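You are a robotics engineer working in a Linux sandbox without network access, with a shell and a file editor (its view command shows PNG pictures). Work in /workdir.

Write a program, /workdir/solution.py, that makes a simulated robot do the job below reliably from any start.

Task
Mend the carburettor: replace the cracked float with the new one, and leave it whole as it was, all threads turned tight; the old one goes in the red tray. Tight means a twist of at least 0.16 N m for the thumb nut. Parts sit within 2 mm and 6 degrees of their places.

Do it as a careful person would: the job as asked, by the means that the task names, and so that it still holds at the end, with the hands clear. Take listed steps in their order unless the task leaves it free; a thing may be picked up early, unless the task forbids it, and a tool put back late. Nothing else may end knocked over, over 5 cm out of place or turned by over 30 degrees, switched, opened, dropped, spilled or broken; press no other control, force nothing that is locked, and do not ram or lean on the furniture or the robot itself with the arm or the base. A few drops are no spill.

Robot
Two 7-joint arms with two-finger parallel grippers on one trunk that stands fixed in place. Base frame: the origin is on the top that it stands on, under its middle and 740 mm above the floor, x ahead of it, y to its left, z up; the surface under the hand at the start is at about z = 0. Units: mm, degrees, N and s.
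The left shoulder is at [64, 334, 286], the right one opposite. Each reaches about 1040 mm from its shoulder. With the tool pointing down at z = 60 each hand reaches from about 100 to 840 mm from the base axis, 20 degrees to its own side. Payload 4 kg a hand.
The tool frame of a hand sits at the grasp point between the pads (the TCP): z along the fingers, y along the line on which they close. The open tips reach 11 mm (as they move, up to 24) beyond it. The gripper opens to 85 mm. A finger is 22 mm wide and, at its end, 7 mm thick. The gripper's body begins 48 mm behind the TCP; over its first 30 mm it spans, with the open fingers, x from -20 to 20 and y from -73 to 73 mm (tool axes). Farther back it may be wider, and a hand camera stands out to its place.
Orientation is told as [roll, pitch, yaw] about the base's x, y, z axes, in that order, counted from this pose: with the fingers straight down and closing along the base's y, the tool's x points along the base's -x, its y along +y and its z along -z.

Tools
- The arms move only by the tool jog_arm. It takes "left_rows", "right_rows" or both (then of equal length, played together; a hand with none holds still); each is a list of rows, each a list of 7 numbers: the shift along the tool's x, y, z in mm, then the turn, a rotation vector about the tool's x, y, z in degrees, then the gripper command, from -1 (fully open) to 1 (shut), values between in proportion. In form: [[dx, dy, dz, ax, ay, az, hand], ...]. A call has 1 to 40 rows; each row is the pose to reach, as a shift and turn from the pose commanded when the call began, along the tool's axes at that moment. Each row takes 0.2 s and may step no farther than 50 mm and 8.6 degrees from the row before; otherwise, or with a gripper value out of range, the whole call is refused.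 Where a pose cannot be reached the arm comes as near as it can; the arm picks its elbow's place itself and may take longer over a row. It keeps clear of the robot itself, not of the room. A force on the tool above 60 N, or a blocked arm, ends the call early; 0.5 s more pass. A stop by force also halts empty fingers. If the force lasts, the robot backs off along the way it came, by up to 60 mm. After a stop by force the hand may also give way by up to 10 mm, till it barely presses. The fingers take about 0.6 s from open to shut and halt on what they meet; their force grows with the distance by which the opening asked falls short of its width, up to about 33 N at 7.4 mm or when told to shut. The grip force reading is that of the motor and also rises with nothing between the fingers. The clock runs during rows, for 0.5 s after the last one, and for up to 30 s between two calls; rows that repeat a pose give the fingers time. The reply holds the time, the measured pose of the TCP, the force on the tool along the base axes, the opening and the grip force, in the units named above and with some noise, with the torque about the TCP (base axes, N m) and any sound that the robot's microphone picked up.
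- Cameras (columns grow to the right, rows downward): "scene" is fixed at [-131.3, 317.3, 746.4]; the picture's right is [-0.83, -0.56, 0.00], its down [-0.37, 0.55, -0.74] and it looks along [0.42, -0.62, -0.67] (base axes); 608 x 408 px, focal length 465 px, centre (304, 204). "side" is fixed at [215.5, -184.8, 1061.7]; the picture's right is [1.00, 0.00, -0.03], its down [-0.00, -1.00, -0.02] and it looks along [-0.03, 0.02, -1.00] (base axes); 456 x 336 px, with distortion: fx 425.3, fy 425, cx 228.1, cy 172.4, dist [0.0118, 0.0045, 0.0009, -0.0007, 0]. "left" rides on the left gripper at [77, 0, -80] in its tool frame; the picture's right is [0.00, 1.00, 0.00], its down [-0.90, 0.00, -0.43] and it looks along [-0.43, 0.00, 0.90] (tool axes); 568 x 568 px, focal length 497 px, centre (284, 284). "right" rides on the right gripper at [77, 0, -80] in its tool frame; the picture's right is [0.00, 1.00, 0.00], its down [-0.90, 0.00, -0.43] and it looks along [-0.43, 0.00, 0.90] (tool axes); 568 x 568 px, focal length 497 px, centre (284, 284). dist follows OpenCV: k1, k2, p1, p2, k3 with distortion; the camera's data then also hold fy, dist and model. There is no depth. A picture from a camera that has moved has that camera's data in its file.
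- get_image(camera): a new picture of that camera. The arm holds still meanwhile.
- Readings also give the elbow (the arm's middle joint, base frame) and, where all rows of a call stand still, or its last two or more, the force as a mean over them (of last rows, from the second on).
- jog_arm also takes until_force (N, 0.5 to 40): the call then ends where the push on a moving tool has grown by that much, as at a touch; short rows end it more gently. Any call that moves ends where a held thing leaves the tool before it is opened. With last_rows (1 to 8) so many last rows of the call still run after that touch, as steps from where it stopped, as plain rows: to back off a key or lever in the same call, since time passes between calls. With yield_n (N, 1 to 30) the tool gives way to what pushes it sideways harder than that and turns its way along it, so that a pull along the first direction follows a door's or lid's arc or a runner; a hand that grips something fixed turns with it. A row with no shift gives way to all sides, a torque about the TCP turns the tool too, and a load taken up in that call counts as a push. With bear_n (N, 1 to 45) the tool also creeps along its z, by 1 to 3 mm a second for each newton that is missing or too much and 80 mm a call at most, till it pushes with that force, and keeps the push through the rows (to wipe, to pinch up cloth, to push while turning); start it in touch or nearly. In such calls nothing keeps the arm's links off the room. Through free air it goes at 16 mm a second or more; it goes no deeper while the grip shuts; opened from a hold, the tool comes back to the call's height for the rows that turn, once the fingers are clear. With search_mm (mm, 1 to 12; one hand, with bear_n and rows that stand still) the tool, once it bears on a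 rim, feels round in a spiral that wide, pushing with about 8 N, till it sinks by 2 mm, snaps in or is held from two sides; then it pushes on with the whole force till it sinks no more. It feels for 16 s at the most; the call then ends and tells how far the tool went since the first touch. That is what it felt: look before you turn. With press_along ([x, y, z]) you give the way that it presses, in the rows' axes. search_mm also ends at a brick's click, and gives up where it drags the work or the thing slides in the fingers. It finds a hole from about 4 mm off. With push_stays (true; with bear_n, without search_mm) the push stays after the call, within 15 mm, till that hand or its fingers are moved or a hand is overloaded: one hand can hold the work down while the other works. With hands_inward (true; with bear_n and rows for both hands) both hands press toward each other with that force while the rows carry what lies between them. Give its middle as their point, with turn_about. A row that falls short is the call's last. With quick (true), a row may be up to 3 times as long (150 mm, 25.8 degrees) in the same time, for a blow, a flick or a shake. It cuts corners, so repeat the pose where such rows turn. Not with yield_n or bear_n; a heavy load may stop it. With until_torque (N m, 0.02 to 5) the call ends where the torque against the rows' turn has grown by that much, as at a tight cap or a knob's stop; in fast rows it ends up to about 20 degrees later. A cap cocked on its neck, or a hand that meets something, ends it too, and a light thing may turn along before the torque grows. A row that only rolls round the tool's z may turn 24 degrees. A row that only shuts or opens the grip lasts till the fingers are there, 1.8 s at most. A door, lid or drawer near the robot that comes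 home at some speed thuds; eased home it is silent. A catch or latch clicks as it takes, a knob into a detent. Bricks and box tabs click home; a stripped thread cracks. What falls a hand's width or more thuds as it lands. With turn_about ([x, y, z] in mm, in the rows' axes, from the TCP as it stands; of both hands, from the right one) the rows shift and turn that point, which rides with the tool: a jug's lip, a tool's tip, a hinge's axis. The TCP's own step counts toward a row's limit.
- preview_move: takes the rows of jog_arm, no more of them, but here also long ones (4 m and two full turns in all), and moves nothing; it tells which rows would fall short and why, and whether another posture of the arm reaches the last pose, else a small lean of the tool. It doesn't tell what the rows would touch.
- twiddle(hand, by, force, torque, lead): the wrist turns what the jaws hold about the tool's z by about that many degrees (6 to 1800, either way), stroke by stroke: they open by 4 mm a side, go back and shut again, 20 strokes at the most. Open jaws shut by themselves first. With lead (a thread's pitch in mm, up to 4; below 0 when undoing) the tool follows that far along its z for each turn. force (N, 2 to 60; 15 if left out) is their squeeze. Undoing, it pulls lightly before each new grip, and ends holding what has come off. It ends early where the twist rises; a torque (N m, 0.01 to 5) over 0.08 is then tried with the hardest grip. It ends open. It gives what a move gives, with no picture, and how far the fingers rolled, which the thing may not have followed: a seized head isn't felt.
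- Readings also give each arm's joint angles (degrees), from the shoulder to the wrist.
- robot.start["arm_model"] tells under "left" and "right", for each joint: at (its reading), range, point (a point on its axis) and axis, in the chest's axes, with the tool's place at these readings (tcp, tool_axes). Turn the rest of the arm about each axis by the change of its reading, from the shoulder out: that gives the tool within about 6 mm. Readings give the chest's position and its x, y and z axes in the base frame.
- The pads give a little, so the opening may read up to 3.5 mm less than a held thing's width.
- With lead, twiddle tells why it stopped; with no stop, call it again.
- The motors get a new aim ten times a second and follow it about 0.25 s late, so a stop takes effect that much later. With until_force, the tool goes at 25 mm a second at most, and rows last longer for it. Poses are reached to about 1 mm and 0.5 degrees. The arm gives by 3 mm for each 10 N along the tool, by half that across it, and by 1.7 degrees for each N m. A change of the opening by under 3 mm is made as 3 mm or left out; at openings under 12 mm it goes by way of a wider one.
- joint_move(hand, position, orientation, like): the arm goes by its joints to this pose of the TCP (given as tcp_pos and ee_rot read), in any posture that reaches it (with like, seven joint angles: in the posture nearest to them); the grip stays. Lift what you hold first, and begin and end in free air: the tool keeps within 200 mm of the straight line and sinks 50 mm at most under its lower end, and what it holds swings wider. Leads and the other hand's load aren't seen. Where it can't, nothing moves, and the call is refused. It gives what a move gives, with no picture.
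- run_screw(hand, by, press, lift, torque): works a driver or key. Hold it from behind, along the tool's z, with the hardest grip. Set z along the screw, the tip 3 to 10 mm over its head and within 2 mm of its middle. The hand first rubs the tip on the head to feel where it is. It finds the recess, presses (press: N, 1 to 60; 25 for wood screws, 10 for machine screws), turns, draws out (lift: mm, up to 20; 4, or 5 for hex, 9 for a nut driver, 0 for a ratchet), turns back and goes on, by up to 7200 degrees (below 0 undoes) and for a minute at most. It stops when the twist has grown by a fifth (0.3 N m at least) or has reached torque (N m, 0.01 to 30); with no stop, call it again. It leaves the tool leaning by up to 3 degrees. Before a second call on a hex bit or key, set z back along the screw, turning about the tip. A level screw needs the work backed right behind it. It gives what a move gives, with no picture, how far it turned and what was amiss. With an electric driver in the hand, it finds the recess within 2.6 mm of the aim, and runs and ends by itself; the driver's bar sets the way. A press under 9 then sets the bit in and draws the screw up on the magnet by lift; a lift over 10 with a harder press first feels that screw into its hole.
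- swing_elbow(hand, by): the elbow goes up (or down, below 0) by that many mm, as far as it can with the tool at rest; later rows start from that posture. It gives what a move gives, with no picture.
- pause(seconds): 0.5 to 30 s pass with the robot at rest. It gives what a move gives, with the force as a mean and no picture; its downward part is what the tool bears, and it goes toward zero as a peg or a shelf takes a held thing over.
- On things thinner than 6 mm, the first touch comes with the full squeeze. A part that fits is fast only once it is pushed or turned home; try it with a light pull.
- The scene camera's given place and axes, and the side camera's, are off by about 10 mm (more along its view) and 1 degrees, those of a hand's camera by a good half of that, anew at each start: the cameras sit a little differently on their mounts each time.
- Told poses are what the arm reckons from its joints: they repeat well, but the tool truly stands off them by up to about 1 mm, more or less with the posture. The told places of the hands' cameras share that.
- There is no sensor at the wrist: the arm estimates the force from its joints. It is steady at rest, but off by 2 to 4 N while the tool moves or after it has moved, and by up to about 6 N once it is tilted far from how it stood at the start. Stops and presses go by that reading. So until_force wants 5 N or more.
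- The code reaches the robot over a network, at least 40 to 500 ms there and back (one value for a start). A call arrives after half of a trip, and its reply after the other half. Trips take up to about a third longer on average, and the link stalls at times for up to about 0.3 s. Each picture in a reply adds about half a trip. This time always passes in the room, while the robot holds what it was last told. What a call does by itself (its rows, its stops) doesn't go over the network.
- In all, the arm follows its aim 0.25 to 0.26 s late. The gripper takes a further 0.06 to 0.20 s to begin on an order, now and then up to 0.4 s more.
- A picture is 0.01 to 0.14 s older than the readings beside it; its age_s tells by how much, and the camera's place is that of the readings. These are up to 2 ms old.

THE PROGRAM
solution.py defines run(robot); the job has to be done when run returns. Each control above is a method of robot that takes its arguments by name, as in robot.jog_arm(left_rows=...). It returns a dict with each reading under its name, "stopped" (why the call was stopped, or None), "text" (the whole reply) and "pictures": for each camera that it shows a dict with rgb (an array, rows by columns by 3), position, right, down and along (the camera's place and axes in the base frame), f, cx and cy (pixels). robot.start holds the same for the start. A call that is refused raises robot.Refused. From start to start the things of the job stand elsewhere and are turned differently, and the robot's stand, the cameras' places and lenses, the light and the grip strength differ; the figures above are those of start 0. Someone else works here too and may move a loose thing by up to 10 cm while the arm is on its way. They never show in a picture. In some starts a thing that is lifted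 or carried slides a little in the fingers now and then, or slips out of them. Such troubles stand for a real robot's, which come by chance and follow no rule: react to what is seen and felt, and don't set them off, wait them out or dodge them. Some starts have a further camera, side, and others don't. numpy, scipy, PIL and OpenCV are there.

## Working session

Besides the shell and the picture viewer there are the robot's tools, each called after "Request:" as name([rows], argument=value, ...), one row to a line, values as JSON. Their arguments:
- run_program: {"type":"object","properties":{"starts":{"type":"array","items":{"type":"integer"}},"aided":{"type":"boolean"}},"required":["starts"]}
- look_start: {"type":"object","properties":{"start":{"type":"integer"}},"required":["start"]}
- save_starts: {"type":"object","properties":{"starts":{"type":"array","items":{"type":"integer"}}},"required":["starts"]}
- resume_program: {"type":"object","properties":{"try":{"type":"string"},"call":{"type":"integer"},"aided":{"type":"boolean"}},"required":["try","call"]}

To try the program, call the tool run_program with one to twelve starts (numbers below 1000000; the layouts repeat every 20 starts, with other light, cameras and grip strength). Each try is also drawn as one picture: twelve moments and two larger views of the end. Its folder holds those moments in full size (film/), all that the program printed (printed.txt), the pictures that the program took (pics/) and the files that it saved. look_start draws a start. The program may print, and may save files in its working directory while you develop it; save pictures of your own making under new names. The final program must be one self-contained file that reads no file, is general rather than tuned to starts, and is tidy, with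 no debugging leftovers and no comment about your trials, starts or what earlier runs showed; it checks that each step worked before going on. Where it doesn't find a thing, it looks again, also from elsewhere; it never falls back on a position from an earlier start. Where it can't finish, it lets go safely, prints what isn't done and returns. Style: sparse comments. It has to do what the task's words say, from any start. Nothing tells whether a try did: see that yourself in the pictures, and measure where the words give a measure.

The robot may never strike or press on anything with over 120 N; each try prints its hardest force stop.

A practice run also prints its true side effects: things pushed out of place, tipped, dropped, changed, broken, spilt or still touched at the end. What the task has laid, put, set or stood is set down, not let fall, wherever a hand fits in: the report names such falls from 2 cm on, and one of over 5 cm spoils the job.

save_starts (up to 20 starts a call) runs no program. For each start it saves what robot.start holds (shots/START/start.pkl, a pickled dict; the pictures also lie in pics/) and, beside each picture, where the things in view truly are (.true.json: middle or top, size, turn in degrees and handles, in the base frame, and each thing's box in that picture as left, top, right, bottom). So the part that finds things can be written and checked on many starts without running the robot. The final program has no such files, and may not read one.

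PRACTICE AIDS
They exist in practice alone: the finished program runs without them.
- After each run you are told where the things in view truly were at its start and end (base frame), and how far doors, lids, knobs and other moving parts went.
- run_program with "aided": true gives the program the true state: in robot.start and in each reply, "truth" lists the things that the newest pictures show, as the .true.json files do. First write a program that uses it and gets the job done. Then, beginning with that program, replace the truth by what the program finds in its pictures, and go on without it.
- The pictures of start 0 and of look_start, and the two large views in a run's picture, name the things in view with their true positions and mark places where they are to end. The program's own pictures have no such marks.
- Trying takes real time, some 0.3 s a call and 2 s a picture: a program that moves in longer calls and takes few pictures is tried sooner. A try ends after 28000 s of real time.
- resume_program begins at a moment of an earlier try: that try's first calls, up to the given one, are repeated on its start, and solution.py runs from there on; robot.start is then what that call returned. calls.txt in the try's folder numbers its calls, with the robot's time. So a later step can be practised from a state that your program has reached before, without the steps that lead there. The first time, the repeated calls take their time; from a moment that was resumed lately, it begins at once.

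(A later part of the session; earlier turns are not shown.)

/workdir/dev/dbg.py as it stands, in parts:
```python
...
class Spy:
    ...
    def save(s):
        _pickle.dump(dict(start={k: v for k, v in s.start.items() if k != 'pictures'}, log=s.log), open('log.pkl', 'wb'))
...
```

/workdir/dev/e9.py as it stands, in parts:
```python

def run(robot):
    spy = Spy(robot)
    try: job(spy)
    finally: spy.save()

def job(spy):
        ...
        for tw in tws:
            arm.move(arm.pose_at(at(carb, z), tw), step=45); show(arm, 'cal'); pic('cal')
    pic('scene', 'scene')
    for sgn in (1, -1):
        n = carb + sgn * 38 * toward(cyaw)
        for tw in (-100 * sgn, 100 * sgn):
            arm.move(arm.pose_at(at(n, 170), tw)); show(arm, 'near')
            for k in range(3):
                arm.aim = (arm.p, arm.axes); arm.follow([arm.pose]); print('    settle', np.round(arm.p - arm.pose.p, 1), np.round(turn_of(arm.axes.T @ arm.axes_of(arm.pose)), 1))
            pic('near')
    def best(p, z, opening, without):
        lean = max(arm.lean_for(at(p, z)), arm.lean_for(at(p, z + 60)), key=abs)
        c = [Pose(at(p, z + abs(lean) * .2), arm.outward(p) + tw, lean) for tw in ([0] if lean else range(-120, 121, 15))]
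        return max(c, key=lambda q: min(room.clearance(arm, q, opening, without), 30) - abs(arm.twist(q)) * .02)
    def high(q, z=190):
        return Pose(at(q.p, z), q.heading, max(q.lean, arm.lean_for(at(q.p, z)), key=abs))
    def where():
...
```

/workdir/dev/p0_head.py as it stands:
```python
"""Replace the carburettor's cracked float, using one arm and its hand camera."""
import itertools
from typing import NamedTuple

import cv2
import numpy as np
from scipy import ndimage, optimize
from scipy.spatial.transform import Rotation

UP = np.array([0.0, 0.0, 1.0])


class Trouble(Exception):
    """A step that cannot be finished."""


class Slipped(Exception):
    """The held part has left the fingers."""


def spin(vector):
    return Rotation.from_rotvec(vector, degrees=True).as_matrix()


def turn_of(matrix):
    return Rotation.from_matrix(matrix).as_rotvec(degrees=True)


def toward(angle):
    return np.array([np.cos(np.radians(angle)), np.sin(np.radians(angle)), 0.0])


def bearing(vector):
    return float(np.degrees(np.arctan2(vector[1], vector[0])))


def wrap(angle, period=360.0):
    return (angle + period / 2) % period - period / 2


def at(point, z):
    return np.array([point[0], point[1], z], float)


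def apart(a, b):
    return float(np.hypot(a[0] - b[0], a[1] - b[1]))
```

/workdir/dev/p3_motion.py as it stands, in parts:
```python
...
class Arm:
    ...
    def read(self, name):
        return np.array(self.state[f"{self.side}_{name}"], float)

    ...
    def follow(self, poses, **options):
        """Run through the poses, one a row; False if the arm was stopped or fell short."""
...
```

Request:
run_program(starts=[3,14,4,6], aided=true)

```text
start 3: the program ran to its end; ended at 186 s after 132 calls; force stops 0; side effects: none; picture: runs/012_start3/film.png
truly, at the start (base frame, mm): new float middle [126.0, 51.0, 9.0], turned 130.0 degrees; float chamber cover middle [270.0, -100.0, 104.0], turned -90.0 degrees; thumb nut middle [270.0, -62.0, 127.0], turned -90.0 degrees; thumb nut middle [270.0, -138.0, 127.0], turned -90.0 degrees; red tray top [214.0, -349.0, 4.0], turned -113.0 degrees; leaflet middle [511.0, -204.0, 133.0], turned -90.0 degrees; red tray middle [214.0, -349.0, 14.0], turned -113.0 degrees
truly, at the end (base frame, mm): new float middle [125.0, 52.0, 9.0], turned 131.0 degrees; float chamber cover middle [270.0, -100.0, 104.0], turned -90.0 degrees; thumb nut middle [270.0, -62.0, 127.0], turned -90.0 degrees; thumb nut middle [270.0, -138.0, 127.0], turned -90.0 degrees; red tray top [214.0, -349.0, 4.0], turned -113.0 degrees; red tray middle [214.0, -349.0, 14.0], turned -113.0 degrees; leaflet middle [511.0, -204.0, 133.0], turned -90.0 degrees
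.2] tw -105 lean 0 w 60.8 J [97, 39, 24, 118, -31, 29, -75] E [ 33. -66. 612.]
grip ([125.0, 52.0, 9.0], 0, 130.0) t 114.9 [124.7  51.7  26. ] err [-0.3 -0.3  0. ] tw -105 lean 0 w 43.6 J [97, 39, 24, 118, -31, 29, -74] E [ 33. -66. 612.]
   carry 116.3 True w 43.6 rel [ 0.8 -0.3 16.9] ([126.0, 52.0, 44.0], 0, 130.0)
   carry 118.5 True w 43.6 rel [ 0.7 -0.4 17.8] ([125.0, 52.0, 173.0], 0, 130.0)
   carry 121.3 True w 43.6 rel [ 0.7 -0.2 16.6] ([270.0, -101.0, 174.0], 0, 98.0)
   carry 124.0 True w 43.6 rel [ 1.3  0.2 16.9] ([125.0, 52.0, 173.0], 0, 130.0)
   carry 126.7 True w 43.6 rel [ 0.1 -0.2 16.5] ([269.0, -100.0, 174.0], 0, 98.0)
   carry 129.6 True w 43.6 rel [ 1.1 -0.1 17. ] ([125.0, 52.0, 173.0], 0, 130.0)
   carry 131.9 True w 43.6 rel [ 0.8  0.4 16.6] ([125.0, 51.0, 28.0], 0, 130.0)
put t 135.8 [124.5  51.9  26.1] err [0. 0. 0.] tw -105 lean 0 w 43.6 J [98, 39, 24, 118, -31, 29, -75] E [ 31. -65. 612.]
   put ([125.0, 52.0, 9.0], 0, 130.0)
hi clr 17 ([125.0, 52.0, 9.0], 0, 130.0) t 141.1 [125.4  51.9 120. ] err [ 0.4 -0.1  0. ] tw -105 lean 0 w 60.8 J [105, 28, 34, 114, -22, 44, -83] E [  16. -136.  657.]
at ([125.0, 52.0, 9.0], 0, 130.0) t 149.5 [125.1  52.1  26.7] err [0.1 0.1 0.7] tw -105 lean 0 w 60.8 J [96, 38, 23, 119, -32, 28, -74] E [ 36. -67. 614.]
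grip ([125.0, 52.0, 9.0], 0, 130.0) t 151.9 [125.1  52.1  26.7] err [0.1 0.1 0.7] tw -105 lean 0 w 43.6 J [96, 38, 23, 119, -32, 28, -74] E [ 36. -67. 614.]
   carry 153.4 True w 43.6 rel [-0.  -0.2 17.3] ([125.0, 52.0, 43.0], 0, 131.0)
   carry 155.8 True w 43.6 rel [ 0.2  0.1 17.9] ([126.0, 51.0, 173.0], 0, 130.0)
   carry 158.5 True w 43.6 rel [ 0.1 -0.1 17.8] ([270.0, -102.0, 172.0], 0, 98.0)
   carry 161.4 True w 43.6 rel [ 1.   0.2 17.3] ([126.0, 51.0, 173.0], 0, 131.0)
   carry 164.4 True w 43.6 rel [-0.4 -0.2 17.5] ([270.0, -101.0, 172.0], 0, 98.0)
   carry 167.1 True w 43.6 rel [-0.  -0.1 17.4] ([125.0, 52.0, 173.0], 0, 131.0)
   carry 169.6 True w 43.6 rel [-0.1 -0.2 16.9] ([125.0, 52.0, 28.0], 0, 131.0)
put t 173.2 [124.7  52.1  26.8] err [-0.3  0.1  2.8] tw -105 lean 0 w 43.6 J [97, 39, 24, 119, -32, 29, -74] E [ 34. -67. 613.]
   put ([125.0, 52.0, 9.0], 0, 131.0)
tray clr 70 [[214.0, -349.0, 14.0]] t 181.1 [ 212.6 -350.6  189. ] err [-1.4 -1.6 -1. ] tw 0 lean -23 w 60.8 J [31, 10, 45, 130, -4, 67, 10] E [ 128. -297.  700.]
tray [[214.0, -349.0, 14.0]] t 183.2 [ 212.  -349.7   64. ] err [-2.  -0.7 -1. ] tw 0 lean -23 w 60.8 J [18, 32, 35, 139, -22, 41, 29] E [ 278. -265.  640.]

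start 14: the program ran to its end; ended at 173 s after 131 calls; force stops 0; side effects: none; picture: runs/012_start14/film.png
truly, at the start (base frame, mm): new float middle [774.0, -14.0, 9.0], turned 38.0 degrees; float chamber cover middle [500.0, 30.0, 104.0], turned 180.0 degrees; thumb nut middle [538.0, 30.0, 127.0], turned 180.0 degrees; thumb nut middle [462.0, 30.0, 127.0], turned 180.0 degrees; red tray top [347.0, -54.0, 4.0], turned -157.0 degrees; leaflet middle [462.0, -303.0, 133.0], turned 173.0 degrees; red tray middle [347.0, -54.0, 14.0], turned -157.0 degrees
truly, at the end (base frame, mm): new float middle [775.0, -15.0, 9.0], turned 38.0 degrees; float chamber cover middle [500.0, 30.0, 104.0], turned 180.0 degrees; thumb nut middle [538.0, 30.0, 127.0], turned 180.0 degrees; thumb nut middle [462.0, 30.0, 127.0], turned 180.0 degrees; red tray top [347.0, -54.0, 4.0], turned -157.0 degrees; red tray middle [347.0, -54.0, 14.0], turned -157.0 degrees; leaflet middle [462.0, -303.0, 133.0], turned 173.0 degrees
[774.0, -15.0, 9.0], 0, 38.0) t 98.0 [773.5 -14.8  29.4] err [-0.5  0.2  0.2] tw 0 lean 16 w 59.5 J [26, 73, 3, 31, -3, 59, 1] E [424. 157. 407.]
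grip ([774.0, -15.0, 9.0], 0, 38.0) t 100.0 [773.5 -14.8  29.6] err [-0.5  0.2  0.4] tw 0 lean 16 w 43.9 J [26, 73, 3, 31, -3, 59, 1] E [424. 157. 407.]
   carry 102.1 True w 43.9 rel [-4.9  0.  20.2] ([774.0, -15.0, 37.0], 0, 38.0)
   carry 104.6 True w 43.9 rel [-4.9 -0.7 20.6] ([777.0, -15.0, 169.0], 4, 38.0)
   carry 107.5 True w 43.9 rel [-4.6  0.  19.8] ([501.0, 30.0, 171.0], 0, 29.0)
   carry 111.0 True w 43.9 rel [-5.2 -0.4 20. ] ([776.0, -15.0, 171.0], 4, 37.0)
   carry 114.5 True w 43.9 rel [-4.8 -0.7 20.2] ([502.0, 30.0, 171.0], 0, 29.0)
   carry 117.3 True w 43.9 rel [-4.8 -0.  19.9] ([777.0, -16.0, 170.0], 4, 38.0)
   carry 120.1 True w 43.9 rel [-5.   0.3 19.4] ([775.0, -15.0, 26.0], 0, 38.0)
put t 123.0 [774.3 -14.6  29.3] err [0.3 0.4 2.1] tw 0 lean 16 w 43.9 J [26, 74, 2, 31, -3, 60, 1] E [425. 158. 405.]
   put ([775.0, -15.0, 9.0], 0, 38.0)
hi clr 109 ([775.0, -15.0, 9.0], 0, 38.0) t 129.4 [775.6 -13.9 119.4] err [ 0.6  1.1 -0.6] tw 0 lean 17 w 59.5 J [26, 68, 2, 27, -2, 68, 1] E [414. 164. 442.]
at ([775.0, -15.0, 9.0], 0, 38.0) t 137.7 [774.3 -15.1  28.7] err [-0.7 -0.1 -0.5] tw 0 lean 16 w 59.5 J [26, 74, 2, 31, -2, 59, 1] E [424. 157. 405.]
grip ([775.0, -15.0, 9.0], 0, 38.0) t 139.9 [774.3 -15.3  28.7] err [-0.7 -0.3 -0.5] tw 0 lean 16 w 43.9 J [26, 73, 2, 31, -2, 59, 1] E [424. 156. 405.]
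   carry 141.2 True w 43.9 rel [-3.3 -0.2 16.1] ([775.0, -15.0, 42.0], 0, 38.0)
   carry 143.9 True w 43.9 rel [-4.7  0.2 19.5] ([776.0, -16.0, 169.0], 4, 38.0)
   carry 147.4 True w 43.9 rel [-4.9 -0.  18.6] ([500.0, 30.0, 169.0], 0, 29.0)
   carry 150.1 True w 43.9 rel [-4.9 -0.4 17.6] ([776.0, -16.0, 170.0], 4, 38.0)
   carry 152.8 True w 43.9 rel [-4.8 -0.6 19.3] ([500.0, 30.0, 169.0], 0, 29.0)
   carry 156.3 True w 43.9 rel [-5.  -0.5 18.9] ([775.0, -16.0, 169.0], 4, 38.0)
   carry 158.3 True w 43.9 rel [-6.3 -0.5 20.6] ([774.0, -15.0, 23.0], 0, 38.0)
put t 161.1 [774.3 -15.3  28.5] err [-0.7 -0.3  1.3] tw 0 lean 16 w 43.9 J [27, 73, 3, 32, -3, 59, 1] E [423. 155. 407.]
   put ([775.0, -15.0, 9.0], 0, 38.0)
tray clr 47 [[347.0, -54.0, 14.0]] t 169.4 [345.2 -53.9 188.7] err [-1.8  0.1 -1.3] tw 0 lean 0 w 60.8 J [50, 29, -6, 90, 4, 61, -3] E [198. 177. 653.]
tray [[347.0, -54.0, 14.0]] t 171.2 [346.  -53.1  62.4] err [-1.   0.9 -2.6] tw 0 lean 0 w 60.8 J [51, 40, -4, 98, 4, 42, -3] E [235. 123. 607.]

start 4: the program ran to its end; ended at 140 s after 133 calls; force stops 0; side effects: none; picture: runs/012_start4/film.png
truly, at the start (base frame, mm): new float middle [469.0, -89.0, 9.0], turned 24.0 degrees; float chamber cover middle [550.0, 20.0, 104.0], turned 0.0 degrees; thumb nut middle [512.0, 20.0, 127.0], turned 0.0 degrees; thumb nut middle [588.0, 20.0, 127.0], turned 0.0 degrees; red tray top [725.0, -98.0, 4.0], turned 6.0 degrees; leaflet middle [495.0, 299.0, 133.0], turned -9.0 degrees; red tray middle [725.0, -98.0, 14.0], turned 6.0 degrees
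truly, at the end (base frame, mm): new float middle [469.0, -89.0, 9.0], turned 25.0 degrees; float chamber cover middle [550.0, 20.0, 104.0], turned 0.0 degrees; thumb nut middle [512.0, 20.0, 127.0], turned 0.0 degrees; thumb nut middle [588.0, 20.0, 127.0], turned 0.0 degrees; red tray top [725.0, -98.0, 4.0], turned 6.0 degrees; red tray middle [725.0, -98.0, 14.0], turned 6.0 degrees; leaflet middle [495.0, 299.0, 133.0], turned -9.0 degrees
 [-0.5  0.3 -0.3] tw -105 lean 0 w 60.5 J [40, 44, 15, 101, -18, 37, -90] E [ 288. -144.  587.]
grip ([469.0, -89.0, 9.0], 0, 24.0) t 90.4 [468.5 -88.6  26. ] err [-0.5  0.4  0. ] tw -105 lean 0 w 43.5 J [40, 44, 15, 101, -18, 37, -90] E [ 288. -144.  587.]
   carry 91.4 True w 43.5 rel [-0.1  0.3 17.2] ([468.0, -89.0, 43.0], 0, 24.0)
   carry 93.0 True w 43.5 rel [ 0.4 -0.8 16.6] ([470.0, -90.0, 174.0], 0, 24.0)
   carry 94.6 True w 43.5 rel [-0.3 -0.3 17.4] ([550.0, 20.0, 173.0], 0, 29.0)
   carry 96.1 True w 43.5 rel [ 0.2 -0.6 16.7] ([468.0, -90.0, 173.0], 0, 24.0)
   carry 97.6 True w 43.5 rel [ 0.7  0.  16.7] ([550.0, 19.0, 173.0], 0, 29.0)
   carry 99.3 True w 43.5 rel [ 0.4 -1.  16.7] ([469.0, -90.0, 173.0], 0, 24.0)
   carry 101.1 True w 43.5 rel [ 0.1  0.3 16.9] ([469.0, -89.0, 28.0], 0, 24.0)
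put t 104.0 [468.9 -88.9  25.6] err [-0.1  0.1  1.6] tw -105 lean 0 w 43.5 J [40, 44, 15, 101, -18, 37, -89] E [ 288. -145.  587.]
   put ([469.0, -89.0, 9.0], 0, 24.0)
hi clr 20 ([469.0, -89.0, 9.0], 0, 24.0) t 108.5 [469.  -89.7 119.6] err [ 0.  -0.7 -0.4] tw -105 lean 0 w 60.5 J [42, 35, 19, 97, -14, 50, -92] E [ 242. -171.  631.]
at ([469.0, -89.0, 9.0], 0, 24.0) t 114.8 [468.7 -88.1  26. ] err [-0.3  0.9  0. ] tw -105 lean 0 w 60.5 J [40, 44, 15, 101, -18, 37, -89] E [ 288. -144.  587.]
grip ([469.0, -89.0, 9.0], 0, 24.0) t 116.5 [468.7 -88.1  25.8] err [-0.3  0.9 -0.2] tw -105 lean 0 w 43.5 J [40, 44, 15, 101, -18, 37, -89] E [ 288. -144.  587.]
   carry 117.4 True w 43.5 rel [ 0.9 -0.4 16.3] ([469.0, -89.0, 44.0], 0, 24.0)
   carry 119.1 True w 43.5 rel [ 1.6 -0.2 17.4] ([469.0, -90.0, 173.0], 0, 24.0)
   carry 120.6 True w 43.5 rel [ 1.3 -0.6 16.9] ([550.0, 20.0, 173.0], 0, 29.0)
   carry 122.1 True w 43.5 rel [ 1.1 -0.1 17.4] ([469.0, -90.0, 173.0], 0, 24.0)
   carry 123.7 True w 43.5 rel [ 1.1 -1.1 16.3] ([550.0, 20.0, 173.0], 0, 30.0)
   carry 125.2 True w 43.5 rel [ 1.1 -0.6 16.7] ([469.0, -90.0, 173.0], 0, 25.0)
   carry 127.1 True w 43.5 rel [ 1.   0.  16.5] ([469.0, -89.0, 28.0], 0, 25.0)
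put t 130.0 [469.1 -88.2  25.8] err [0.1 0.8 1.8] tw -105 lean 0 w 43.5 J [40, 44, 16, 101, -18, 37, -89] E [ 288. -143.  586.]
   put ([469.0, -89.0, 9.0], 0, 25.0)
tray clr 94 [[725.0, -98.0, 14.0]] t 136.8 [724.4 -97.3 190.2] err [-0.6  0.7  0.2] tw 0 lean 4 w 60.5 J [19, 61, 0, 28, 0, 87, 0] E [ 409. -215.  491.]
tray [[725.0, -98.0, 14.0]] t 138.3 [725.1 -96.8  66.3] err [0.1 1.2 1.3] tw 0 lean 0 w 60.5 J [19, 70, 0, 31, 0, 80, 0] E [ 435. -206.  432.]

start 6: the program ran to its end; ended at 180 s after 131 calls; force stops 0; side effects: none; picture: runs/012_start6/film.png
truly, at the start (base frame, mm): new float middle [172.0, 201.0, 9.0], turned 154.0 degrees; float chamber cover middle [262.0, -21.0, 104.0], turned -45.0 degrees; thumb nut middle [235.0, 6.0, 127.0], turned -45.0 degrees; thumb nut middle [288.0, -48.0, 127.0], turned -45.0 degrees; red tray top [311.0, -193.0, 4.0], turned -72.0 degrees; leaflet middle [505.0, 194.0, 133.0], turned -26.0 degrees; red tray middle [311.0, -193.0, 14.0], turned -72.0 degrees
truly, at the end (base frame, mm): new float middle [170.0, 201.0, 9.0], turned 154.0 degrees; float chamber cover middle [262.0, -21.0, 104.0], turned -45.0 degrees; thumb nut middle [235.0, 6.0, 127.0], turned -45.0 degrees; thumb nut middle [288.0, -48.0, 127.0], turned -45.0 degrees; red tray top [311.0, -193.0, 4.0], turned -72.0 degrees; red tray middle [311.0, -193.0, 14.0], turned -72.0 degrees; leaflet middle [505.0, 194.0, 133.0], turned -26.0 degrees
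r [-0.2 -0.1 -0.3] tw 0 lean 0 w 60.4 J [67, 52, -20, 84, 21, 48, -16] E [193. -28. 547.]
grip ([170.0, 201.0, 9.0], 0, 154.0) t 111.3 [170.9 201.2  26.1] err [-0.1  0.2  0.1] tw 0 lean 0 w 44.0 J [67, 52, -20, 84, 21, 48, -16] E [193. -28. 547.]
   carry 112.7 True w 44.0 rel [ 0.4 -0.6 17.6] ([170.0, 202.0, 43.0], 0, 154.0)
   carry 114.7 True w 44.0 rel [ 0.1 -0.7 16.9] ([170.0, 202.0, 174.0], 0, 154.0)
   carry 117.4 True w 44.0 rel [ 0.2 -1.1 17.5] ([261.0, -20.0, 174.0], 0, 133.0)
   carry 120.0 True w 44.0 rel [-0.3 -1.4 17. ] ([169.0, 202.0, 173.0], 0, 154.0)
   carry 122.7 True w 44.0 rel [ 0.  -1.  16.9] ([261.0, -20.0, 174.0], 0, 133.0)
   carry 125.3 True w 44.0 rel [-0.2 -1.8 15.9] ([169.0, 202.0, 173.0], 0, 154.0)
   carry 127.5 True w 44.0 rel [-0.6 -0.9 17.2] ([170.0, 201.0, 27.0], 0, 154.0)
put t 130.9 [171.1 201.4  26.1] err [0.1 0.4 2.1] tw 0 lean 0 w 44.0 J [67, 52, -21, 85, 22, 48, -17] E [197. -29. 547.]
   put ([170.0, 201.0, 9.0], 0, 154.0)
hi clr 39 ([170.0, 201.0, 9.0], 0, 154.0) t 136.6 [169.8 202.3 119.7] err [-0.2  1.3 -0.3] tw 0 lean 0 w 60.4 J [65, 44, -23, 80, 19, 59, -14] E [187. -67. 589.]
at ([170.0, 201.0, 9.0], 0, 154.0) t 145.0 [170.3 200.2  25.5] err [ 0.3 -0.8 -0.5] tw 0 lean 0 w 60.4 J [67, 52, -20, 85, 22, 47, -16] E [195. -29. 547.]
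grip ([170.0, 202.0, 9.0], 0, 154.0) t 147.3 [170.3 200.5  26. ] err [ 0.3 -0.5  0. ] tw 0 lean 0 w 44.0 J [67, 52, -20, 85, 22, 47, -16] E [195. -29. 547.]
   carry 148.9 True w 44.0 rel [ 0.2 -1.3 17. ] ([169.0, 201.0, 43.0], 0, 154.0)
   carry 150.9 True w 44.0 rel [ 0.3 -0.6 16.8] ([170.0, 201.0, 173.0], 0, 154.0)
   carry 153.6 True w 44.0 rel [ 0.4 -1.  17.3] ([262.0, -20.0, 173.0], 0, 133.0)
   carry 156.4 True w 44.0 rel [ 0.6 -0.7 16.7] ([170.0, 202.0, 173.0], 0, 154.0)
   carry 159.0 True w 44.0 rel [ 1.  -1.  16.7] ([262.0, -20.0, 173.0], 0, 133.0)
   carry 161.8 True w 44.0 rel [ 0.1 -0.1 15.9] ([170.0, 201.0, 173.0], 0, 154.0)
   carry 164.0 True w 44.0 rel [ 0.6 -0.8 17.3] ([170.0, 202.0, 27.0], 0, 154.0)
put t 167.5 [170.3 200.6  25.8] err [ 0.3 -0.4  1.8] tw 0 lean 0 w 44.0 J [66, 52, -21, 85, 23, 48, -17] E [198. -30. 547.]
   put ([170.0, 201.0, 9.0], 0, 154.0)
tray clr 52 [[311.0, -193.0, 14.0]] t 175.2 [ 311.  -193.6  189.5] err [ 0.  -0.6 -0.5] tw 0 lean 0 w 60.4 J [20, 7, -9, 124, 2, 49, -2] E [ 107. -319.  704.]
tray [[311.0, -193.0, 14.0]] t 177.3 [ 310.5 -193.6   64.8] err [-0.5 -0.6 -0.2] tw 0 lean 0 w 60.4 J [24, 25, -6, 135, 8, 21, -8] E [ 224. -264.  668.]
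```

```bash
cd /workdir; ls -la --time-style=full-iso runs/012_start*/printed.txt runs/012_start*/pics/000_scene.png; grep -h '!' runs/012_start*/printed.txt; head -32 runs/012_start3/printed.txt; head -32 runs/012_start14/printed.txt
```

```text
-rw-r--r-- 1 agent agent 405577 1970-01-01 00:00:00.000000000 +0000 runs/012_start14/pics/000_scene.png
-rw-r--r-- 1 agent agent   5852 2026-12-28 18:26:19.950816000 +0000 runs/012_start14/printed.txt
-rw-r--r-- 1 agent agent 410011 1970-01-01 00:00:00.000000000 +0000 runs/012_start3/pics/000_scene.png
-rw-r--r-- 1 agent agent   5997 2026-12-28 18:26:21.118816049 +0000 runs/012_start3/printed.txt
-rw-r--r-- 1 agent agent 357467 1970-01-01 00:00:00.000000000 +0000 runs/012_start4/pics/000_scene.png
-rw-r--r-- 1 agent agent   5989 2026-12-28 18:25:44.606814509 +0000 runs/012_start4/printed.txt
-rw-r--r-- 1 agent agent 346105 1970-01-01 00:00:00.000000000 +0000 runs/012_start6/pics/000_scene.png
-rw-r--r-- 1 agent agent   5985 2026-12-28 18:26:16.110815838 +0000 runs/012_start6/printed.txt
arm right
idle t 0.0 [459.3  23.4 404.6] err [0. 0. 0.] tw -142 lean 0 w 85.2 J [36, 28, -4, 52, 2, 100, 141] E [221. 222. 659.]
idle t 3.3 [330.3 352.6 429.4] err [ 1.4 -0.8 -0.6] tw -140 lean 0 w 85.2 J [10, -6, 13, 90, 1, 96, 138] E [ 18. 343. 704.]
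cal t 8.9 [270.3 -99.4 310.4] err [0.3 0.6 0.4] tw -100 lean 0 w 85.2 J [63, 1, 16, 105, 0, 74, -100] E [  69. -325.  707.]
cal t 13.3 [270.  -99.8 310.2] err [0.  0.2 0.2] tw 0 lean 0 w 85.2 J [59, 1, 12, 105, 0, 74, 0] E [  69. -325.  706.]
cal t 17.6 [ 270.  -100.2  310. ] err [ 0.  -0.2  0. ] tw 100 lean 0 w 85.2 J [55, 1, 8, 105, 0, 74, 101] E [  70. -326.  706.]
cal t 19.5 [270.5 -99.9 204.7] err [ 0.5  0.1 -0.3] tw 100 lean 0 w 85.2 J [54, 8, 7, 119, -1, 54, 102] E [ 100. -285.  702.]
cal t 23.9 [270.2 -99.7 205. ] err [0.2 0.3 0. ] tw 0 lean 0 w 85.2 J [64, 8, 19, 119, -4, 53, 4] E [  92. -279.  702.]
cal t 28.2 [ 269.8 -100.   205.4] err [-0.2  0.   0.4] tw -100 lean 0 w 85.2 J [76, 8, 32, 120, -6, 54, -93] E [  82. -270.  702.]
near t 30.4 [ 270.  -137.9  170. ] err [0.  0.1 0. ] tw -100 lean 0 w 85.2 J [72, 9, 34, 127, -7, 46, -91] E [  88. -265.  701.]
    settle [-0.4  0.3  0.8] [ 0.1  0.1 -0. ]
    settle [ 0.3 -0.5 -0.5] [-0.4 -0.4 -0. ]
    settle [-0.1  0.1 -0.4] [ 0.2  0.1 -0.1]
near t 41.5 [ 270.2 -137.6  170. ] err [0.2 0.4 0. ] tw 100 lean 0 w 85.2 J [49, 8, 8, 127, -2, 45, 103] E [ 105. -287.  702.]
    settle [0.1 0.4 0. ] [ 0.1 -0.3  0.2]
    settle [-0.6 -0.7 -0.2] [-0.1  0.2 -0.3]
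    settle [ 0.4  0.  -0.2] [-0.1  0.2  0.2]
near t 46.7 [270.2 -61.8 170. ] err [0.2 0.2 0. ] tw 100 lean 0 w 85.2 J [54, 15, 2, 118, 0, 48, 101] E [ 129. -245.  692.]
    settle [ 0.2 -0.1 -0.2] [ 0.2 -0.2 -0.1]
    settle [0.3 0.4 0. ] [-0.3  0.   0.4]
    settle [-0.5 -0.5  0.2] [-0.2 -0.  -0.2]
near t 57.9 [269.7 -62.6 170.5] err [-0.3 -0.6  0.5] tw -100 lean 0 w 85.2 J [88, 18, 46, 119, -17, 50, -81] E [  71. -197.  685.]
    settle [ 0.  -0.6 -0.8] [ 0.3  0.1 -0.1]
    settle [-0.3  1.   0.6] [-0.  -0.3  0.1]
    settle [ 0.6  0.  -0.5] [-0.1  0.2 -0. ]
hi clr 17 ([126.0, 51.0, 9.0], 0, 130.0) t 64.2 [126.4  50.4 119.9] err [ 0.4 -0.6 -0.1] tw -105 lean 0 w 60.4 J [103, 27, 32, 115, -21, 44, -84] E [  21. -138.  658.]
at ([126.0, 51.0, 9.0], 0, 130.0) t 72.9 [124.9  50.9  26.2] err [-1.1 -0.1  0.2] tw -105 lean 0 w 60.4 J [97, 39, 24, 119, -32, 29, -74] E [ 34. -67. 613.]
grip ([126.0, 51.0, 9.0], 0, 130.0) t 75.4 [124.9  50.8  26.3] err [-1.1 -0.2  0.3] tw -105 lean 0 w 43.6 J [97, 39, 24, 119, -32, 29, -75] E [ 34. -66. 613.]
   carry 76.9 True w 43.6 rel [ 0.5 -0.1 17.8] ([126.0, 51.0, 43.0], 0, 130.0)
   carry 79.0 True w 43.6 rel [ 0.1 -0.3 17.2] ([126.0, 51.0, 174.0], 0, 130.0)
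   carry 82.3 True w 43.6 rel [ 0.8  0.2 17.2] ([270.0, -100.0, 173.0], 0, 98.0)
   carry 85.6 True w 43.6 rel [ 0.6 -0.5 17. ] ([127.0, 51.0, 173.0], 0, 130.0)
arm left
idle t 0.0 [ 420.6 -186.1  376.7] err [0. 0. 0.] tw 158 lean 0 w 85.3 J [-19, 17, -56, 81, 14, 89, 144] E [ 170. -377.  689.]
idle t 2.3 [ 328.2 -354.4  430.2] err [-0.6 -0.9  0.2] tw 140 lean 0 w 85.3 J [-48, -7, -36, 89, -4, 96, 147] E [  20. -295.  703.]
cal t 5.3 [500.1  29.6 309.4] err [ 0.1 -0.4 -0.6] tw -100 lean 0 w 85.3 J [26, 33, -15, 62, 8, 86, 94] E [265. 235. 641.]
cal t 9.3 [500.2  30.2 310.4] err [0.2 0.2 0.4] tw 0 lean 0 w 85.3 J [37, 31, 5, 64, -3, 85, 2] E [238. 203. 646.]
cal t 13.4 [499.9  29.8 310.4] err [-0.1 -0.2  0.4] tw 100 lean 0 w 85.3 J [49, 32, 28, 64, -14, 86, -90] E [215. 163. 640.]
cal t 15.1 [499.8  30.7 205.2] err [-0.2  0.7  0.2] tw 100 lean 0 w 85.3 J [50, 36, 28, 78, -17, 70, -86] E [226. 142. 624.]
cal t 19.1 [499.5  30.3 205.4] err [-0.5  0.3  0.4] tw 0 lean 0 w 85.3 J [36, 35, 2, 77, -1, 68, 1] E [259. 195. 631.]
cal t 23.1 [499.5  31.  205.1] err [-0.5  1.   0.1] tw -100 lean 0 w 85.3 J [22, 37, -22, 77, 14, 69, 90] E [293. 242. 625.]
near t 25.0 [461.2  30.2 170.1] err [-0.8  0.2  0.1] tw -100 lean 0 w 85.3 J [23, 35, -22, 87, 15, 61, 88] E [284. 241. 631.]
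    settle [ 0.3  0.5 -0.2] [0.  0.1 0.1]
    settle [ 0.5 -0.5 -0.2] [-0.   0.1 -0.4]
    settle [-0.8  0.3  1. ] [-0.2 -0.6  0.1]
near t 35.4 [461.8  29.6 170.5] err [-0.2 -0.4  0.5] tw 100 lean 0 w 85.3 J [54, 35, 28, 88, -18, 62, -85] E [207. 137. 630.]
    settle [0.1 0.5 0.1] [0.  0.1 0.1]
    settle [0.  0.1 0. ] [0.  0.1 0.1]
    settle [ 0.   0.1 -0.1] [-0.1  0.1 -0.4]
near t 39.8 [538.1  29.9 170. ] err [ 0.1 -0.1  0. ] tw 100 lean 0 w 85.3 J [47, 43, 28, 73, -20, 70, -85] E [261. 124. 593.]
    settle [-0.6 -0.2  0. ] [-0.1 -0.1 -0.3]
    settle [ 0.5 -0.1  0.2] [0.2 0.3 0.3]
    settle [ 0.3 -0.4 -0.1] [-0.1 -0.1  0.2]
near t 50.1 [538.   30.3 169.2] err [ 0.   0.3 -0.8] tw -100 lean 0 w 85.3 J [22, 42, -20, 72, 14, 67, 90] E [325. 230. 597.]
    settle [0.  0.1 0.7] [ 0.1 -0.2  0. ]
    settle [-0.1 -0.2 -0.5] [ 0.1 -0.2  0. ]
    settle [-0.3 -0.6  0.6] [0.2 0.5 0. ]
hi clr 108 ([774.0, -14.0, 9.0], 0, 38.0) t 57.6 [774.7 -13.8 121.3] err [0.7 0.2 1.3] tw 0 lean 17 w 60.3 J [26, 68, 3, 28, -2, 68, 0] E [411. 162. 446.]
at ([774.0, -14.0, 9.0], 0, 38.0) t 64.1 [774.1 -13.9  29.1] err [ 0.1  0.1 -0.1] tw 0 lean 16 w 60.3 J [26, 73, 2, 31, -3, 59, 1] E [424. 157. 406.]
grip ([774.0, -14.0, 9.0], 0, 38.0) t 66.3 [774.2 -14.1  29.5] err [ 0.2 -0.1  0.3] tw 0 lean 16 w 43.9 J [26, 73, 2, 31, -3, 60, 1] E [424. 157. 406.]
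   carry 67.5 True w 43.9 rel [-3.3  0.4 16.8] ([774.0, -14.0, 41.0], 0, 38.0)
   carry 69.6 True w 43.9 rel [-5.1 -0.5 19.1] ([775.0, -15.0, 170.0], 4, 38.0)
   carry 72.3 True w 43.9 rel [-6.  -0.4 20. ] ([499.0, 29.0, 169.0], 0, 29.0)
   carry 75.2 True w 43.9 rel [-5.3  0.2 18.9] ([775.0, -15.0, 170.0], 4, 38.0)
```

View /workdir/runs/012_start3/film.png

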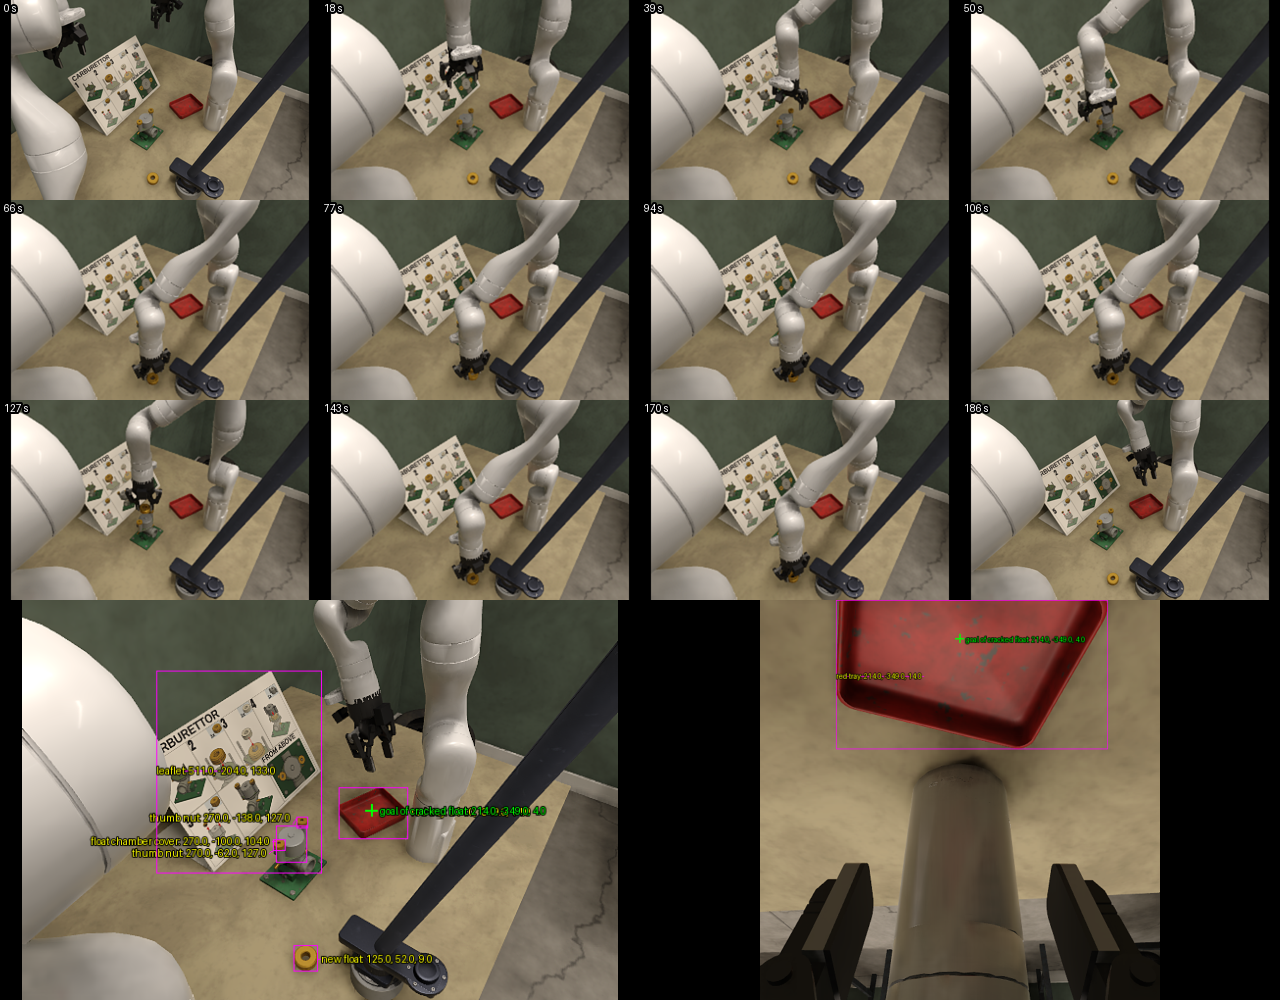

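```bash
cd /workdir; python3 - <<'E'
s=open('dev/e9.py').read()
s=s.replace("arm.aim = (arm.p, arm.axes); arm.follow([arm.pose]); print","arm.aim = (arm.aim[0] + (arm.p - arm.pose.p) * (1 if sgn > 0 else .5), arm.aim[1]); arm.follow([arm.pose] * 2); print")
s=s.replace("""def run(robot):
    spy = Spy(robot)
    try: job(spy)
    finally: spy.save()
""","""_lines = []; _print = print
def print(*a):
    l = ' '.join(str(x) for x in a); _lines.append(l)
    if any(k in l for k in ('!', 'MOVED', 'LOST', 'DROPPED')): _print(l[:300])
def run(robot):
    spy = Spy(robot)
    try: job(spy)
    finally:
        spy.save(); open('notes.txt', 'w').write('\\n'.join(_lines))
""")
open('dev/e9.py','w').write(s)
E
cat dev/p0_head.py dev/p2_room.py dev/p3_motion.py dev/dbg.py dev/e9.py > solution.py; python3 -c "import solution"
```

```text
(no output)
```

Request:
run_program(starts=[21,22,25,27,28,29,30,31,33,35,38,39], aided=true)

```text
start 21: the program ran to its end; ended at 149 s after 129 calls; force stops 0; side effects: none; picture: runs/013_start21/film.png
truly, at the start (base frame, mm): new float middle [221.0, 7.0, 9.0], turned -51.0 degrees; float chamber cover middle [320.0, -150.0, 104.0], turned -90.0 degrees; thumb nut middle [320.0, -112.0, 127.0], turned -90.0 degrees; thumb nut middle [320.0, -188.0, 127.0], turned -90.0 degrees; red tray top [402.0, -443.0, 4.0], turned -82.0 degrees; leaflet middle [650.0, -196.0, 133.0], turned -74.0 degrees; red tray middle [402.0, -443.0, 14.0], turned -82.0 degrees
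truly, at the end (base frame, mm): new float middle [220.0, 8.0, 9.0], turned -47.0 degrees; float chamber cover middle [320.0, -150.0, 104.0], turned -90.0 degrees; thumb nut middle [320.0, -112.0, 127.0], turned -90.0 degrees; thumb nut middle [320.0, -188.0, 127.0], turned -90.0 degrees; red tray top [402.0, -443.0, 4.0], turned -82.0 degrees; red tray middle [402.0, -443.0, 14.0], turned -82.0 degrees; leaflet middle [650.0, -196.0, 133.0], turned -74.0 degrees

start 22: the program ran to its end; ended at 185 s after 133 calls; force stops 0; side effects: none; picture: runs/013_start22/film.png
truly, at the start (base frame, mm): new float middle [321.0, 87.0, 9.0], turned -22.0 degrees; float chamber cover middle [320.0, -100.0, 104.0], turned -90.0 degrees; thumb nut middle [320.0, -62.0, 127.0], turned -90.0 degrees; thumb nut middle [320.0, -138.0, 127.0], turned -90.0 degrees; red tray top [298.0, -289.0, 4.0], turned -124.0 degrees; red tray middle [298.0, -289.0, 14.0], turned -124.0 degrees; leaflet middle [590.0, -203.0, 133.0], turned -84.0 degrees
truly, at the end (base frame, mm): new float middle [322.0, 85.0, 9.0], turned -23.0 degrees; float chamber cover middle [320.0, -100.0, 104.0], turned -90.0 degrees; thumb nut middle [320.0, -62.0, 127.0], turned -90.0 degrees; thumb nut middle [320.0, -138.0, 127.0], turned -90.0 degrees; red tray top [298.0, -289.0, 4.0], turned -124.0 degrees; red tray middle [298.0, -289.0, 14.0], turned -124.0 degrees; leaflet middle [590.0, -203.0, 133.0], turned -84.0 degrees

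start 25: the program ran to its end; ended at 163 s after 131 calls; force stops 0; side effects: none; picture: runs/013_start25/film.png
truly, at the start (base frame, mm): new float middle [406.0, -89.0, 9.0], turned 109.0 degrees; float chamber cover middle [320.0, -200.0, 104.0], turned -90.0 degrees; thumb nut middle [320.0, -162.0, 127.0], turned -90.0 degrees; thumb nut middle [320.0, -238.0, 127.0], turned -90.0 degrees; red tray top [230.0, -383.0, 4.0], turned -107.0 degrees; leaflet middle [584.0, -317.0, 133.0], turned -96.0 degrees; red tray middle [230.0, -383.0, 14.0], turned -107.0 degrees
truly, at the end (base frame, mm): new float middle [405.0, -89.0, 9.0], turned 109.0 degrees; float chamber cover middle [320.0, -200.0, 104.0], turned -90.0 degrees; thumb nut middle [320.0, -162.0, 127.0], turned -90.0 degrees; thumb nut middle [320.0, -238.0, 127.0], turned -90.0 degrees; red tray top [230.0, -383.0, 4.0], turned -107.0 degrees; red tray middle [230.0, -383.0, 14.0], turned -107.0 degrees; leaflet middle [584.0, -317.0, 133.0], turned -96.0 degrees

start 27: the program ran to its end; ended at 167 s after 129 calls; force stops 0; side effects: none; picture: runs/013_start27/film.png
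truly, at the start (base frame, mm): new float middle [138.0, 60.0, 9.0], turned 72.0 degrees; float chamber cover middle [270.0, -50.0, 104.0], turned -90.0 degrees; thumb nut middle [270.0, -12.0, 127.0], turned -90.0 degrees; thumb nut middle [270.0, -88.0, 127.0], turned -90.0 degrees; red tray top [211.0, -281.0, 4.0], turned -112.0 degrees; leaflet middle [530.0, -60.0, 133.0], turned -84.0 degrees; red tray middle [211.0, -281.0, 14.0], turned -112.0 degrees
truly, at the end (base frame, mm): new float middle [133.0, 61.0, 9.0], turned 72.0 degrees; float chamber cover middle [270.0, -50.0, 104.0], turned -90.0 degrees; thumb nut middle [270.0, -12.0, 127.0], turned -90.0 degrees; thumb nut middle [270.0, -88.0, 127.0], turned -90.0 degrees; red tray top [211.0, -281.0, 4.0], turned -112.0 degrees; red tray middle [211.0, -281.0, 14.0], turned -112.0 degrees; leaflet middle [530.0, -60.0, 133.0], turned -84.0 degrees

start 28: the program ran to its end; ended at 179 s after 132 calls; force stops 0; side effects: none; picture: runs/013_start28/film.png
truly, at the start (base frame, mm): new float middle [236.0, 63.0, 9.0], turned 14.0 degrees; float chamber cover middle [320.0, -150.0, 104.0], turned -90.0 degrees; thumb nut middle [320.0, -112.0, 127.0], turned -90.0 degrees; thumb nut middle [320.0, -188.0, 127.0], turned -90.0 degrees; red tray top [294.0, -399.0, 4.0], turned -115.0 degrees; leaflet middle [623.0, -108.0, 133.0], turned -110.0 degrees; red tray middle [294.0, -399.0, 14.0], turned -115.0 degrees
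truly, at the end (base frame, mm): new float middle [235.0, 65.0, 9.0], turned 14.0 degrees; float chamber cover middle [320.0, -150.0, 104.0], turned -90.0 degrees; thumb nut middle [320.0, -112.0, 127.0], turned -90.0 degrees; thumb nut middle [320.0, -188.0, 127.0], turned -90.0 degrees; red tray top [294.0, -399.0, 4.0], turned -115.0 degrees; red tray middle [294.0, -399.0, 14.0], turned -115.0 degrees; leaflet middle [623.0, -108.0, 133.0], turned -110.0 degrees

start 29: the program ran to its end; ended at 147 s after 131 calls; force stops 0; side effects: none; picture: runs/013_start29/film.png
truly, at the start (base frame, mm): new float middle [466.0, -89.0, 9.0], turned 101.0 degrees; float chamber cover middle [450.0, 20.0, 104.0], turned 0.0 degrees; thumb nut middle [412.0, 20.0, 127.0], turned 0.0 degrees; thumb nut middle [488.0, 20.0, 127.0], turned 0.0 degrees; red tray top [753.0, 56.0, 4.0], turned -37.0 degrees; leaflet middle [386.0, 252.0, 133.0], turned 15.0 degrees
truly, at the end (base frame, mm): new float middle [467.0, -86.0, 9.0], turned 101.0 degrees; float chamber cover middle [450.0, 20.0, 104.0], turned 0.0 degrees; thumb nut middle [412.0, 20.0, 127.0], turned 0.0 degrees; thumb nut middle [488.0, 20.0, 127.0], turned 0.0 degrees; red tray top [753.0, 56.0, 4.0], turned -37.0 degrees; red tray middle [753.0, 56.0, 14.0], turned -37.0 degrees; leaflet middle [386.0, 252.0, 133.0], turned 15.0 degrees

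start 30: the program ran to its end; ended at 146 s after 132 calls; force stops 0; side effects: none; picture: runs/013_start30/film.png
truly, at the start (base frame, mm): new float middle [188.0, -110.0, 9.0], turned 112.0 degrees; float chamber cover middle [320.0, -150.0, 104.0], turned -90.0 degrees; thumb nut middle [320.0, -112.0, 127.0], turned -90.0 degrees; thumb nut middle [320.0, -188.0, 127.0], turned -90.0 degrees; red tray top [291.0, -430.0, 4.0], turned -114.0 degrees; leaflet middle [610.0, -99.0, 133.0], turned -77.0 degrees; red tray middle [291.0, -430.0, 14.0], turned -114.0 degrees
truly, at the end (base frame, mm): new float middle [185.0, -108.0, 9.0], turned 112.0 degrees; float chamber cover middle [320.0, -150.0, 104.0], turned -90.0 degrees; thumb nut middle [320.0, -112.0, 127.0], turned -90.0 degrees; thumb nut middle [320.0, -188.0, 127.0], turned -90.0 degrees; red tray top [291.0, -430.0, 4.0], turned -114.0 degrees; red tray middle [291.0, -430.0, 14.0], turned -114.0 degrees

start 31: the program ran to its end; ended at 213 s after 138 calls; force stops 0; side effects: none; picture: runs/013_start31/film.png
truly, at the start (base frame, mm): new float middle [715.0, 145.0, 9.0], turned 83.0 degrees; float chamber cover middle [550.0, -20.0, 104.0], turned 180.0 degrees; thumb nut middle [588.0, -20.0, 127.0], turned 180.0 degrees; thumb nut middle [512.0, -20.0, 127.0], turned 180.0 degrees; red tray top [300.0, -113.0, 4.0], turned 161.0 degrees; leaflet middle [647.0, -285.0, 133.0], turned -175.0 degrees; red tray middle [300.0, -113.0, 14.0], turned 161.0 degrees
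truly, at the end (base frame, mm): new float middle [745.0, 79.0, 9.0], turned 89.0 degrees; float chamber cover middle [550.0, -20.0, 104.0], turned 180.0 degrees; thumb nut middle [588.0, -20.0, 127.0], turned 180.0 degrees; thumb nut middle [512.0, -20.0, 127.0], turned 180.0 degrees; red tray top [300.0, -113.0, 4.0], turned 161.0 degrees; red tray middle [300.0, -113.0, 14.0], turned 161.0 degrees; leaflet middle [647.0, -285.0, 133.0], turned -175.0 degrees
MOVED LOW [715. 144.   0.] ([746.0, 78.0, 9.0], 0, 87.0)
MOVED [715. 144.   0.] ([746.0, 78.0, 9.0], 0, 87.0)

start 33: the program ran to its end; ended at 157 s after 132 calls; force stops 0; side effects: none; picture: runs/013_start33/film.png
truly, at the start (base frame, mm): new float middle [601.0, 18.0, 9.0], turned 151.0 degrees; float chamber cover middle [450.0, 20.0, 104.0], turned 0.0 degrees; thumb nut middle [412.0, 20.0, 127.0], turned 0.0 degrees; thumb nut middle [488.0, 20.0, 127.0], turned 0.0 degrees; red tray top [738.0, -78.0, 4.0], turned 16.0 degrees; leaflet middle [395.0, 334.0, 133.0], turned -4.0 degrees
truly, at the end (base frame, mm): new float middle [602.0, 20.0, 9.0], turned 151.0 degrees; float chamber cover middle [450.0, 20.0, 104.0], turned 0.0 degrees; thumb nut middle [412.0, 20.0, 127.0], turned 0.0 degrees; thumb nut middle [488.0, 20.0, 127.0], turned 0.0 degrees; red tray top [738.0, -78.0, 4.0], turned 16.0 degrees; red tray middle [738.0, -78.0, 14.0], turned 16.0 degrees; leaflet middle [395.0, 334.0, 133.0], turned -4.0 degrees

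start 35: the program ran to its end; ended at 183 s after 132 calls; force stops 0; side effects: none; picture: runs/013_start35/film.png
truly, at the start (base frame, mm): new float middle [327.0, 95.0, 9.0], turned -63.0 degrees; float chamber cover middle [270.0, -150.0, 104.0], turned -90.0 degrees; thumb nut middle [270.0, -112.0, 127.0], turned -90.0 degrees; thumb nut middle [270.0, -188.0, 127.0], turned -90.0 degrees; red tray top [364.0, -368.0, 4.0], turned -79.0 degrees; leaflet middle [567.0, -157.0, 133.0], turned -93.0 degrees; red tray middle [364.0, -368.0, 14.0], turned -79.0 degrees
truly, at the end (base frame, mm): new float middle [326.0, 96.0, 9.0], turned -63.0 degrees; float chamber cover middle [270.0, -150.0, 104.0], turned -90.0 degrees; thumb nut middle [270.0, -112.0, 127.0], turned -90.0 degrees; thumb nut middle [270.0, -188.0, 127.0], turned -90.0 degrees; red tray top [364.0, -368.0, 4.0], turned -79.0 degrees; red tray middle [364.0, -368.0, 14.0], turned -79.0 degrees; leaflet middle [567.0, -157.0, 133.0], turned -93.0 degrees

start 38: the program ran to its end; ended at 190 s after 132 calls; force stops 0; side effects: none; picture: runs/013_start38/film.png
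truly, at the start (base frame, mm): new float middle [416.0, 7.0, 9.0], turned -109.0 degrees; float chamber cover middle [370.0, -150.0, 104.0], turned -90.0 degrees; thumb nut middle [370.0, -112.0, 127.0], turned -90.0 degrees; thumb nut middle [370.0, -188.0, 127.0], turned -90.0 degrees; red tray top [346.0, -368.0, 4.0], turned -101.0 degrees; leaflet middle [674.0, -108.0, 133.0], turned -71.0 degrees; red tray middle [346.0, -368.0, 14.0], turned -101.0 degrees
truly, at the end (base frame, mm): new float middle [418.0, 7.0, 9.0], turned -109.0 degrees; float chamber cover middle [370.0, -150.0, 104.0], turned -90.0 degrees; thumb nut middle [370.0, -112.0, 127.0], turned -90.0 degrees; thumb nut middle [370.0, -188.0, 127.0], turned -90.0 degrees; red tray top [346.0, -368.0, 4.0], turned -101.0 degrees; red tray middle [346.0, -368.0, 14.0], turned -101.0 degrees; leaflet middle [674.0, -108.0, 133.0], turned -71.0 degrees

start 39: the program ran to its end; ended at 201 s after 133 calls; force stops 0; side effects: none; picture: runs/013_start39/film.png
truly, at the start (base frame, mm): new float middle [378.0, -20.0, 9.0], turned 159.0 degrees; float chamber cover middle [550.0, 20.0, 104.0], turned 0.0 degrees; thumb nut middle [512.0, 20.0, 127.0], turned 0.0 degrees; thumb nut middle [588.0, 20.0, 127.0], turned 0.0 degrees; red tray top [702.0, -49.0, 4.0], turned -2.0 degrees; leaflet middle [452.0, 223.0, 133.0], turned -14.0 degrees; red tray middle [702.0, -49.0, 14.0], turned -2.0 degrees
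truly, at the end (base frame, mm): new float middle [380.0, -19.0, 9.0], turned 159.0 degrees; float chamber cover middle [550.0, 20.0, 104.0], turned 0.0 degrees; thumb nut middle [512.0, 20.0, 127.0], turned 0.0 degrees; thumb nut middle [588.0, 20.0, 127.0], turned 0.0 degrees; red tray top [702.0, -49.0, 4.0], turned -2.0 degrees; red tray middle [702.0, -49.0, 14.0], turned -2.0 degrees; leaflet middle [452.0, 223.0, 133.0], turned -14.0 degrees
```

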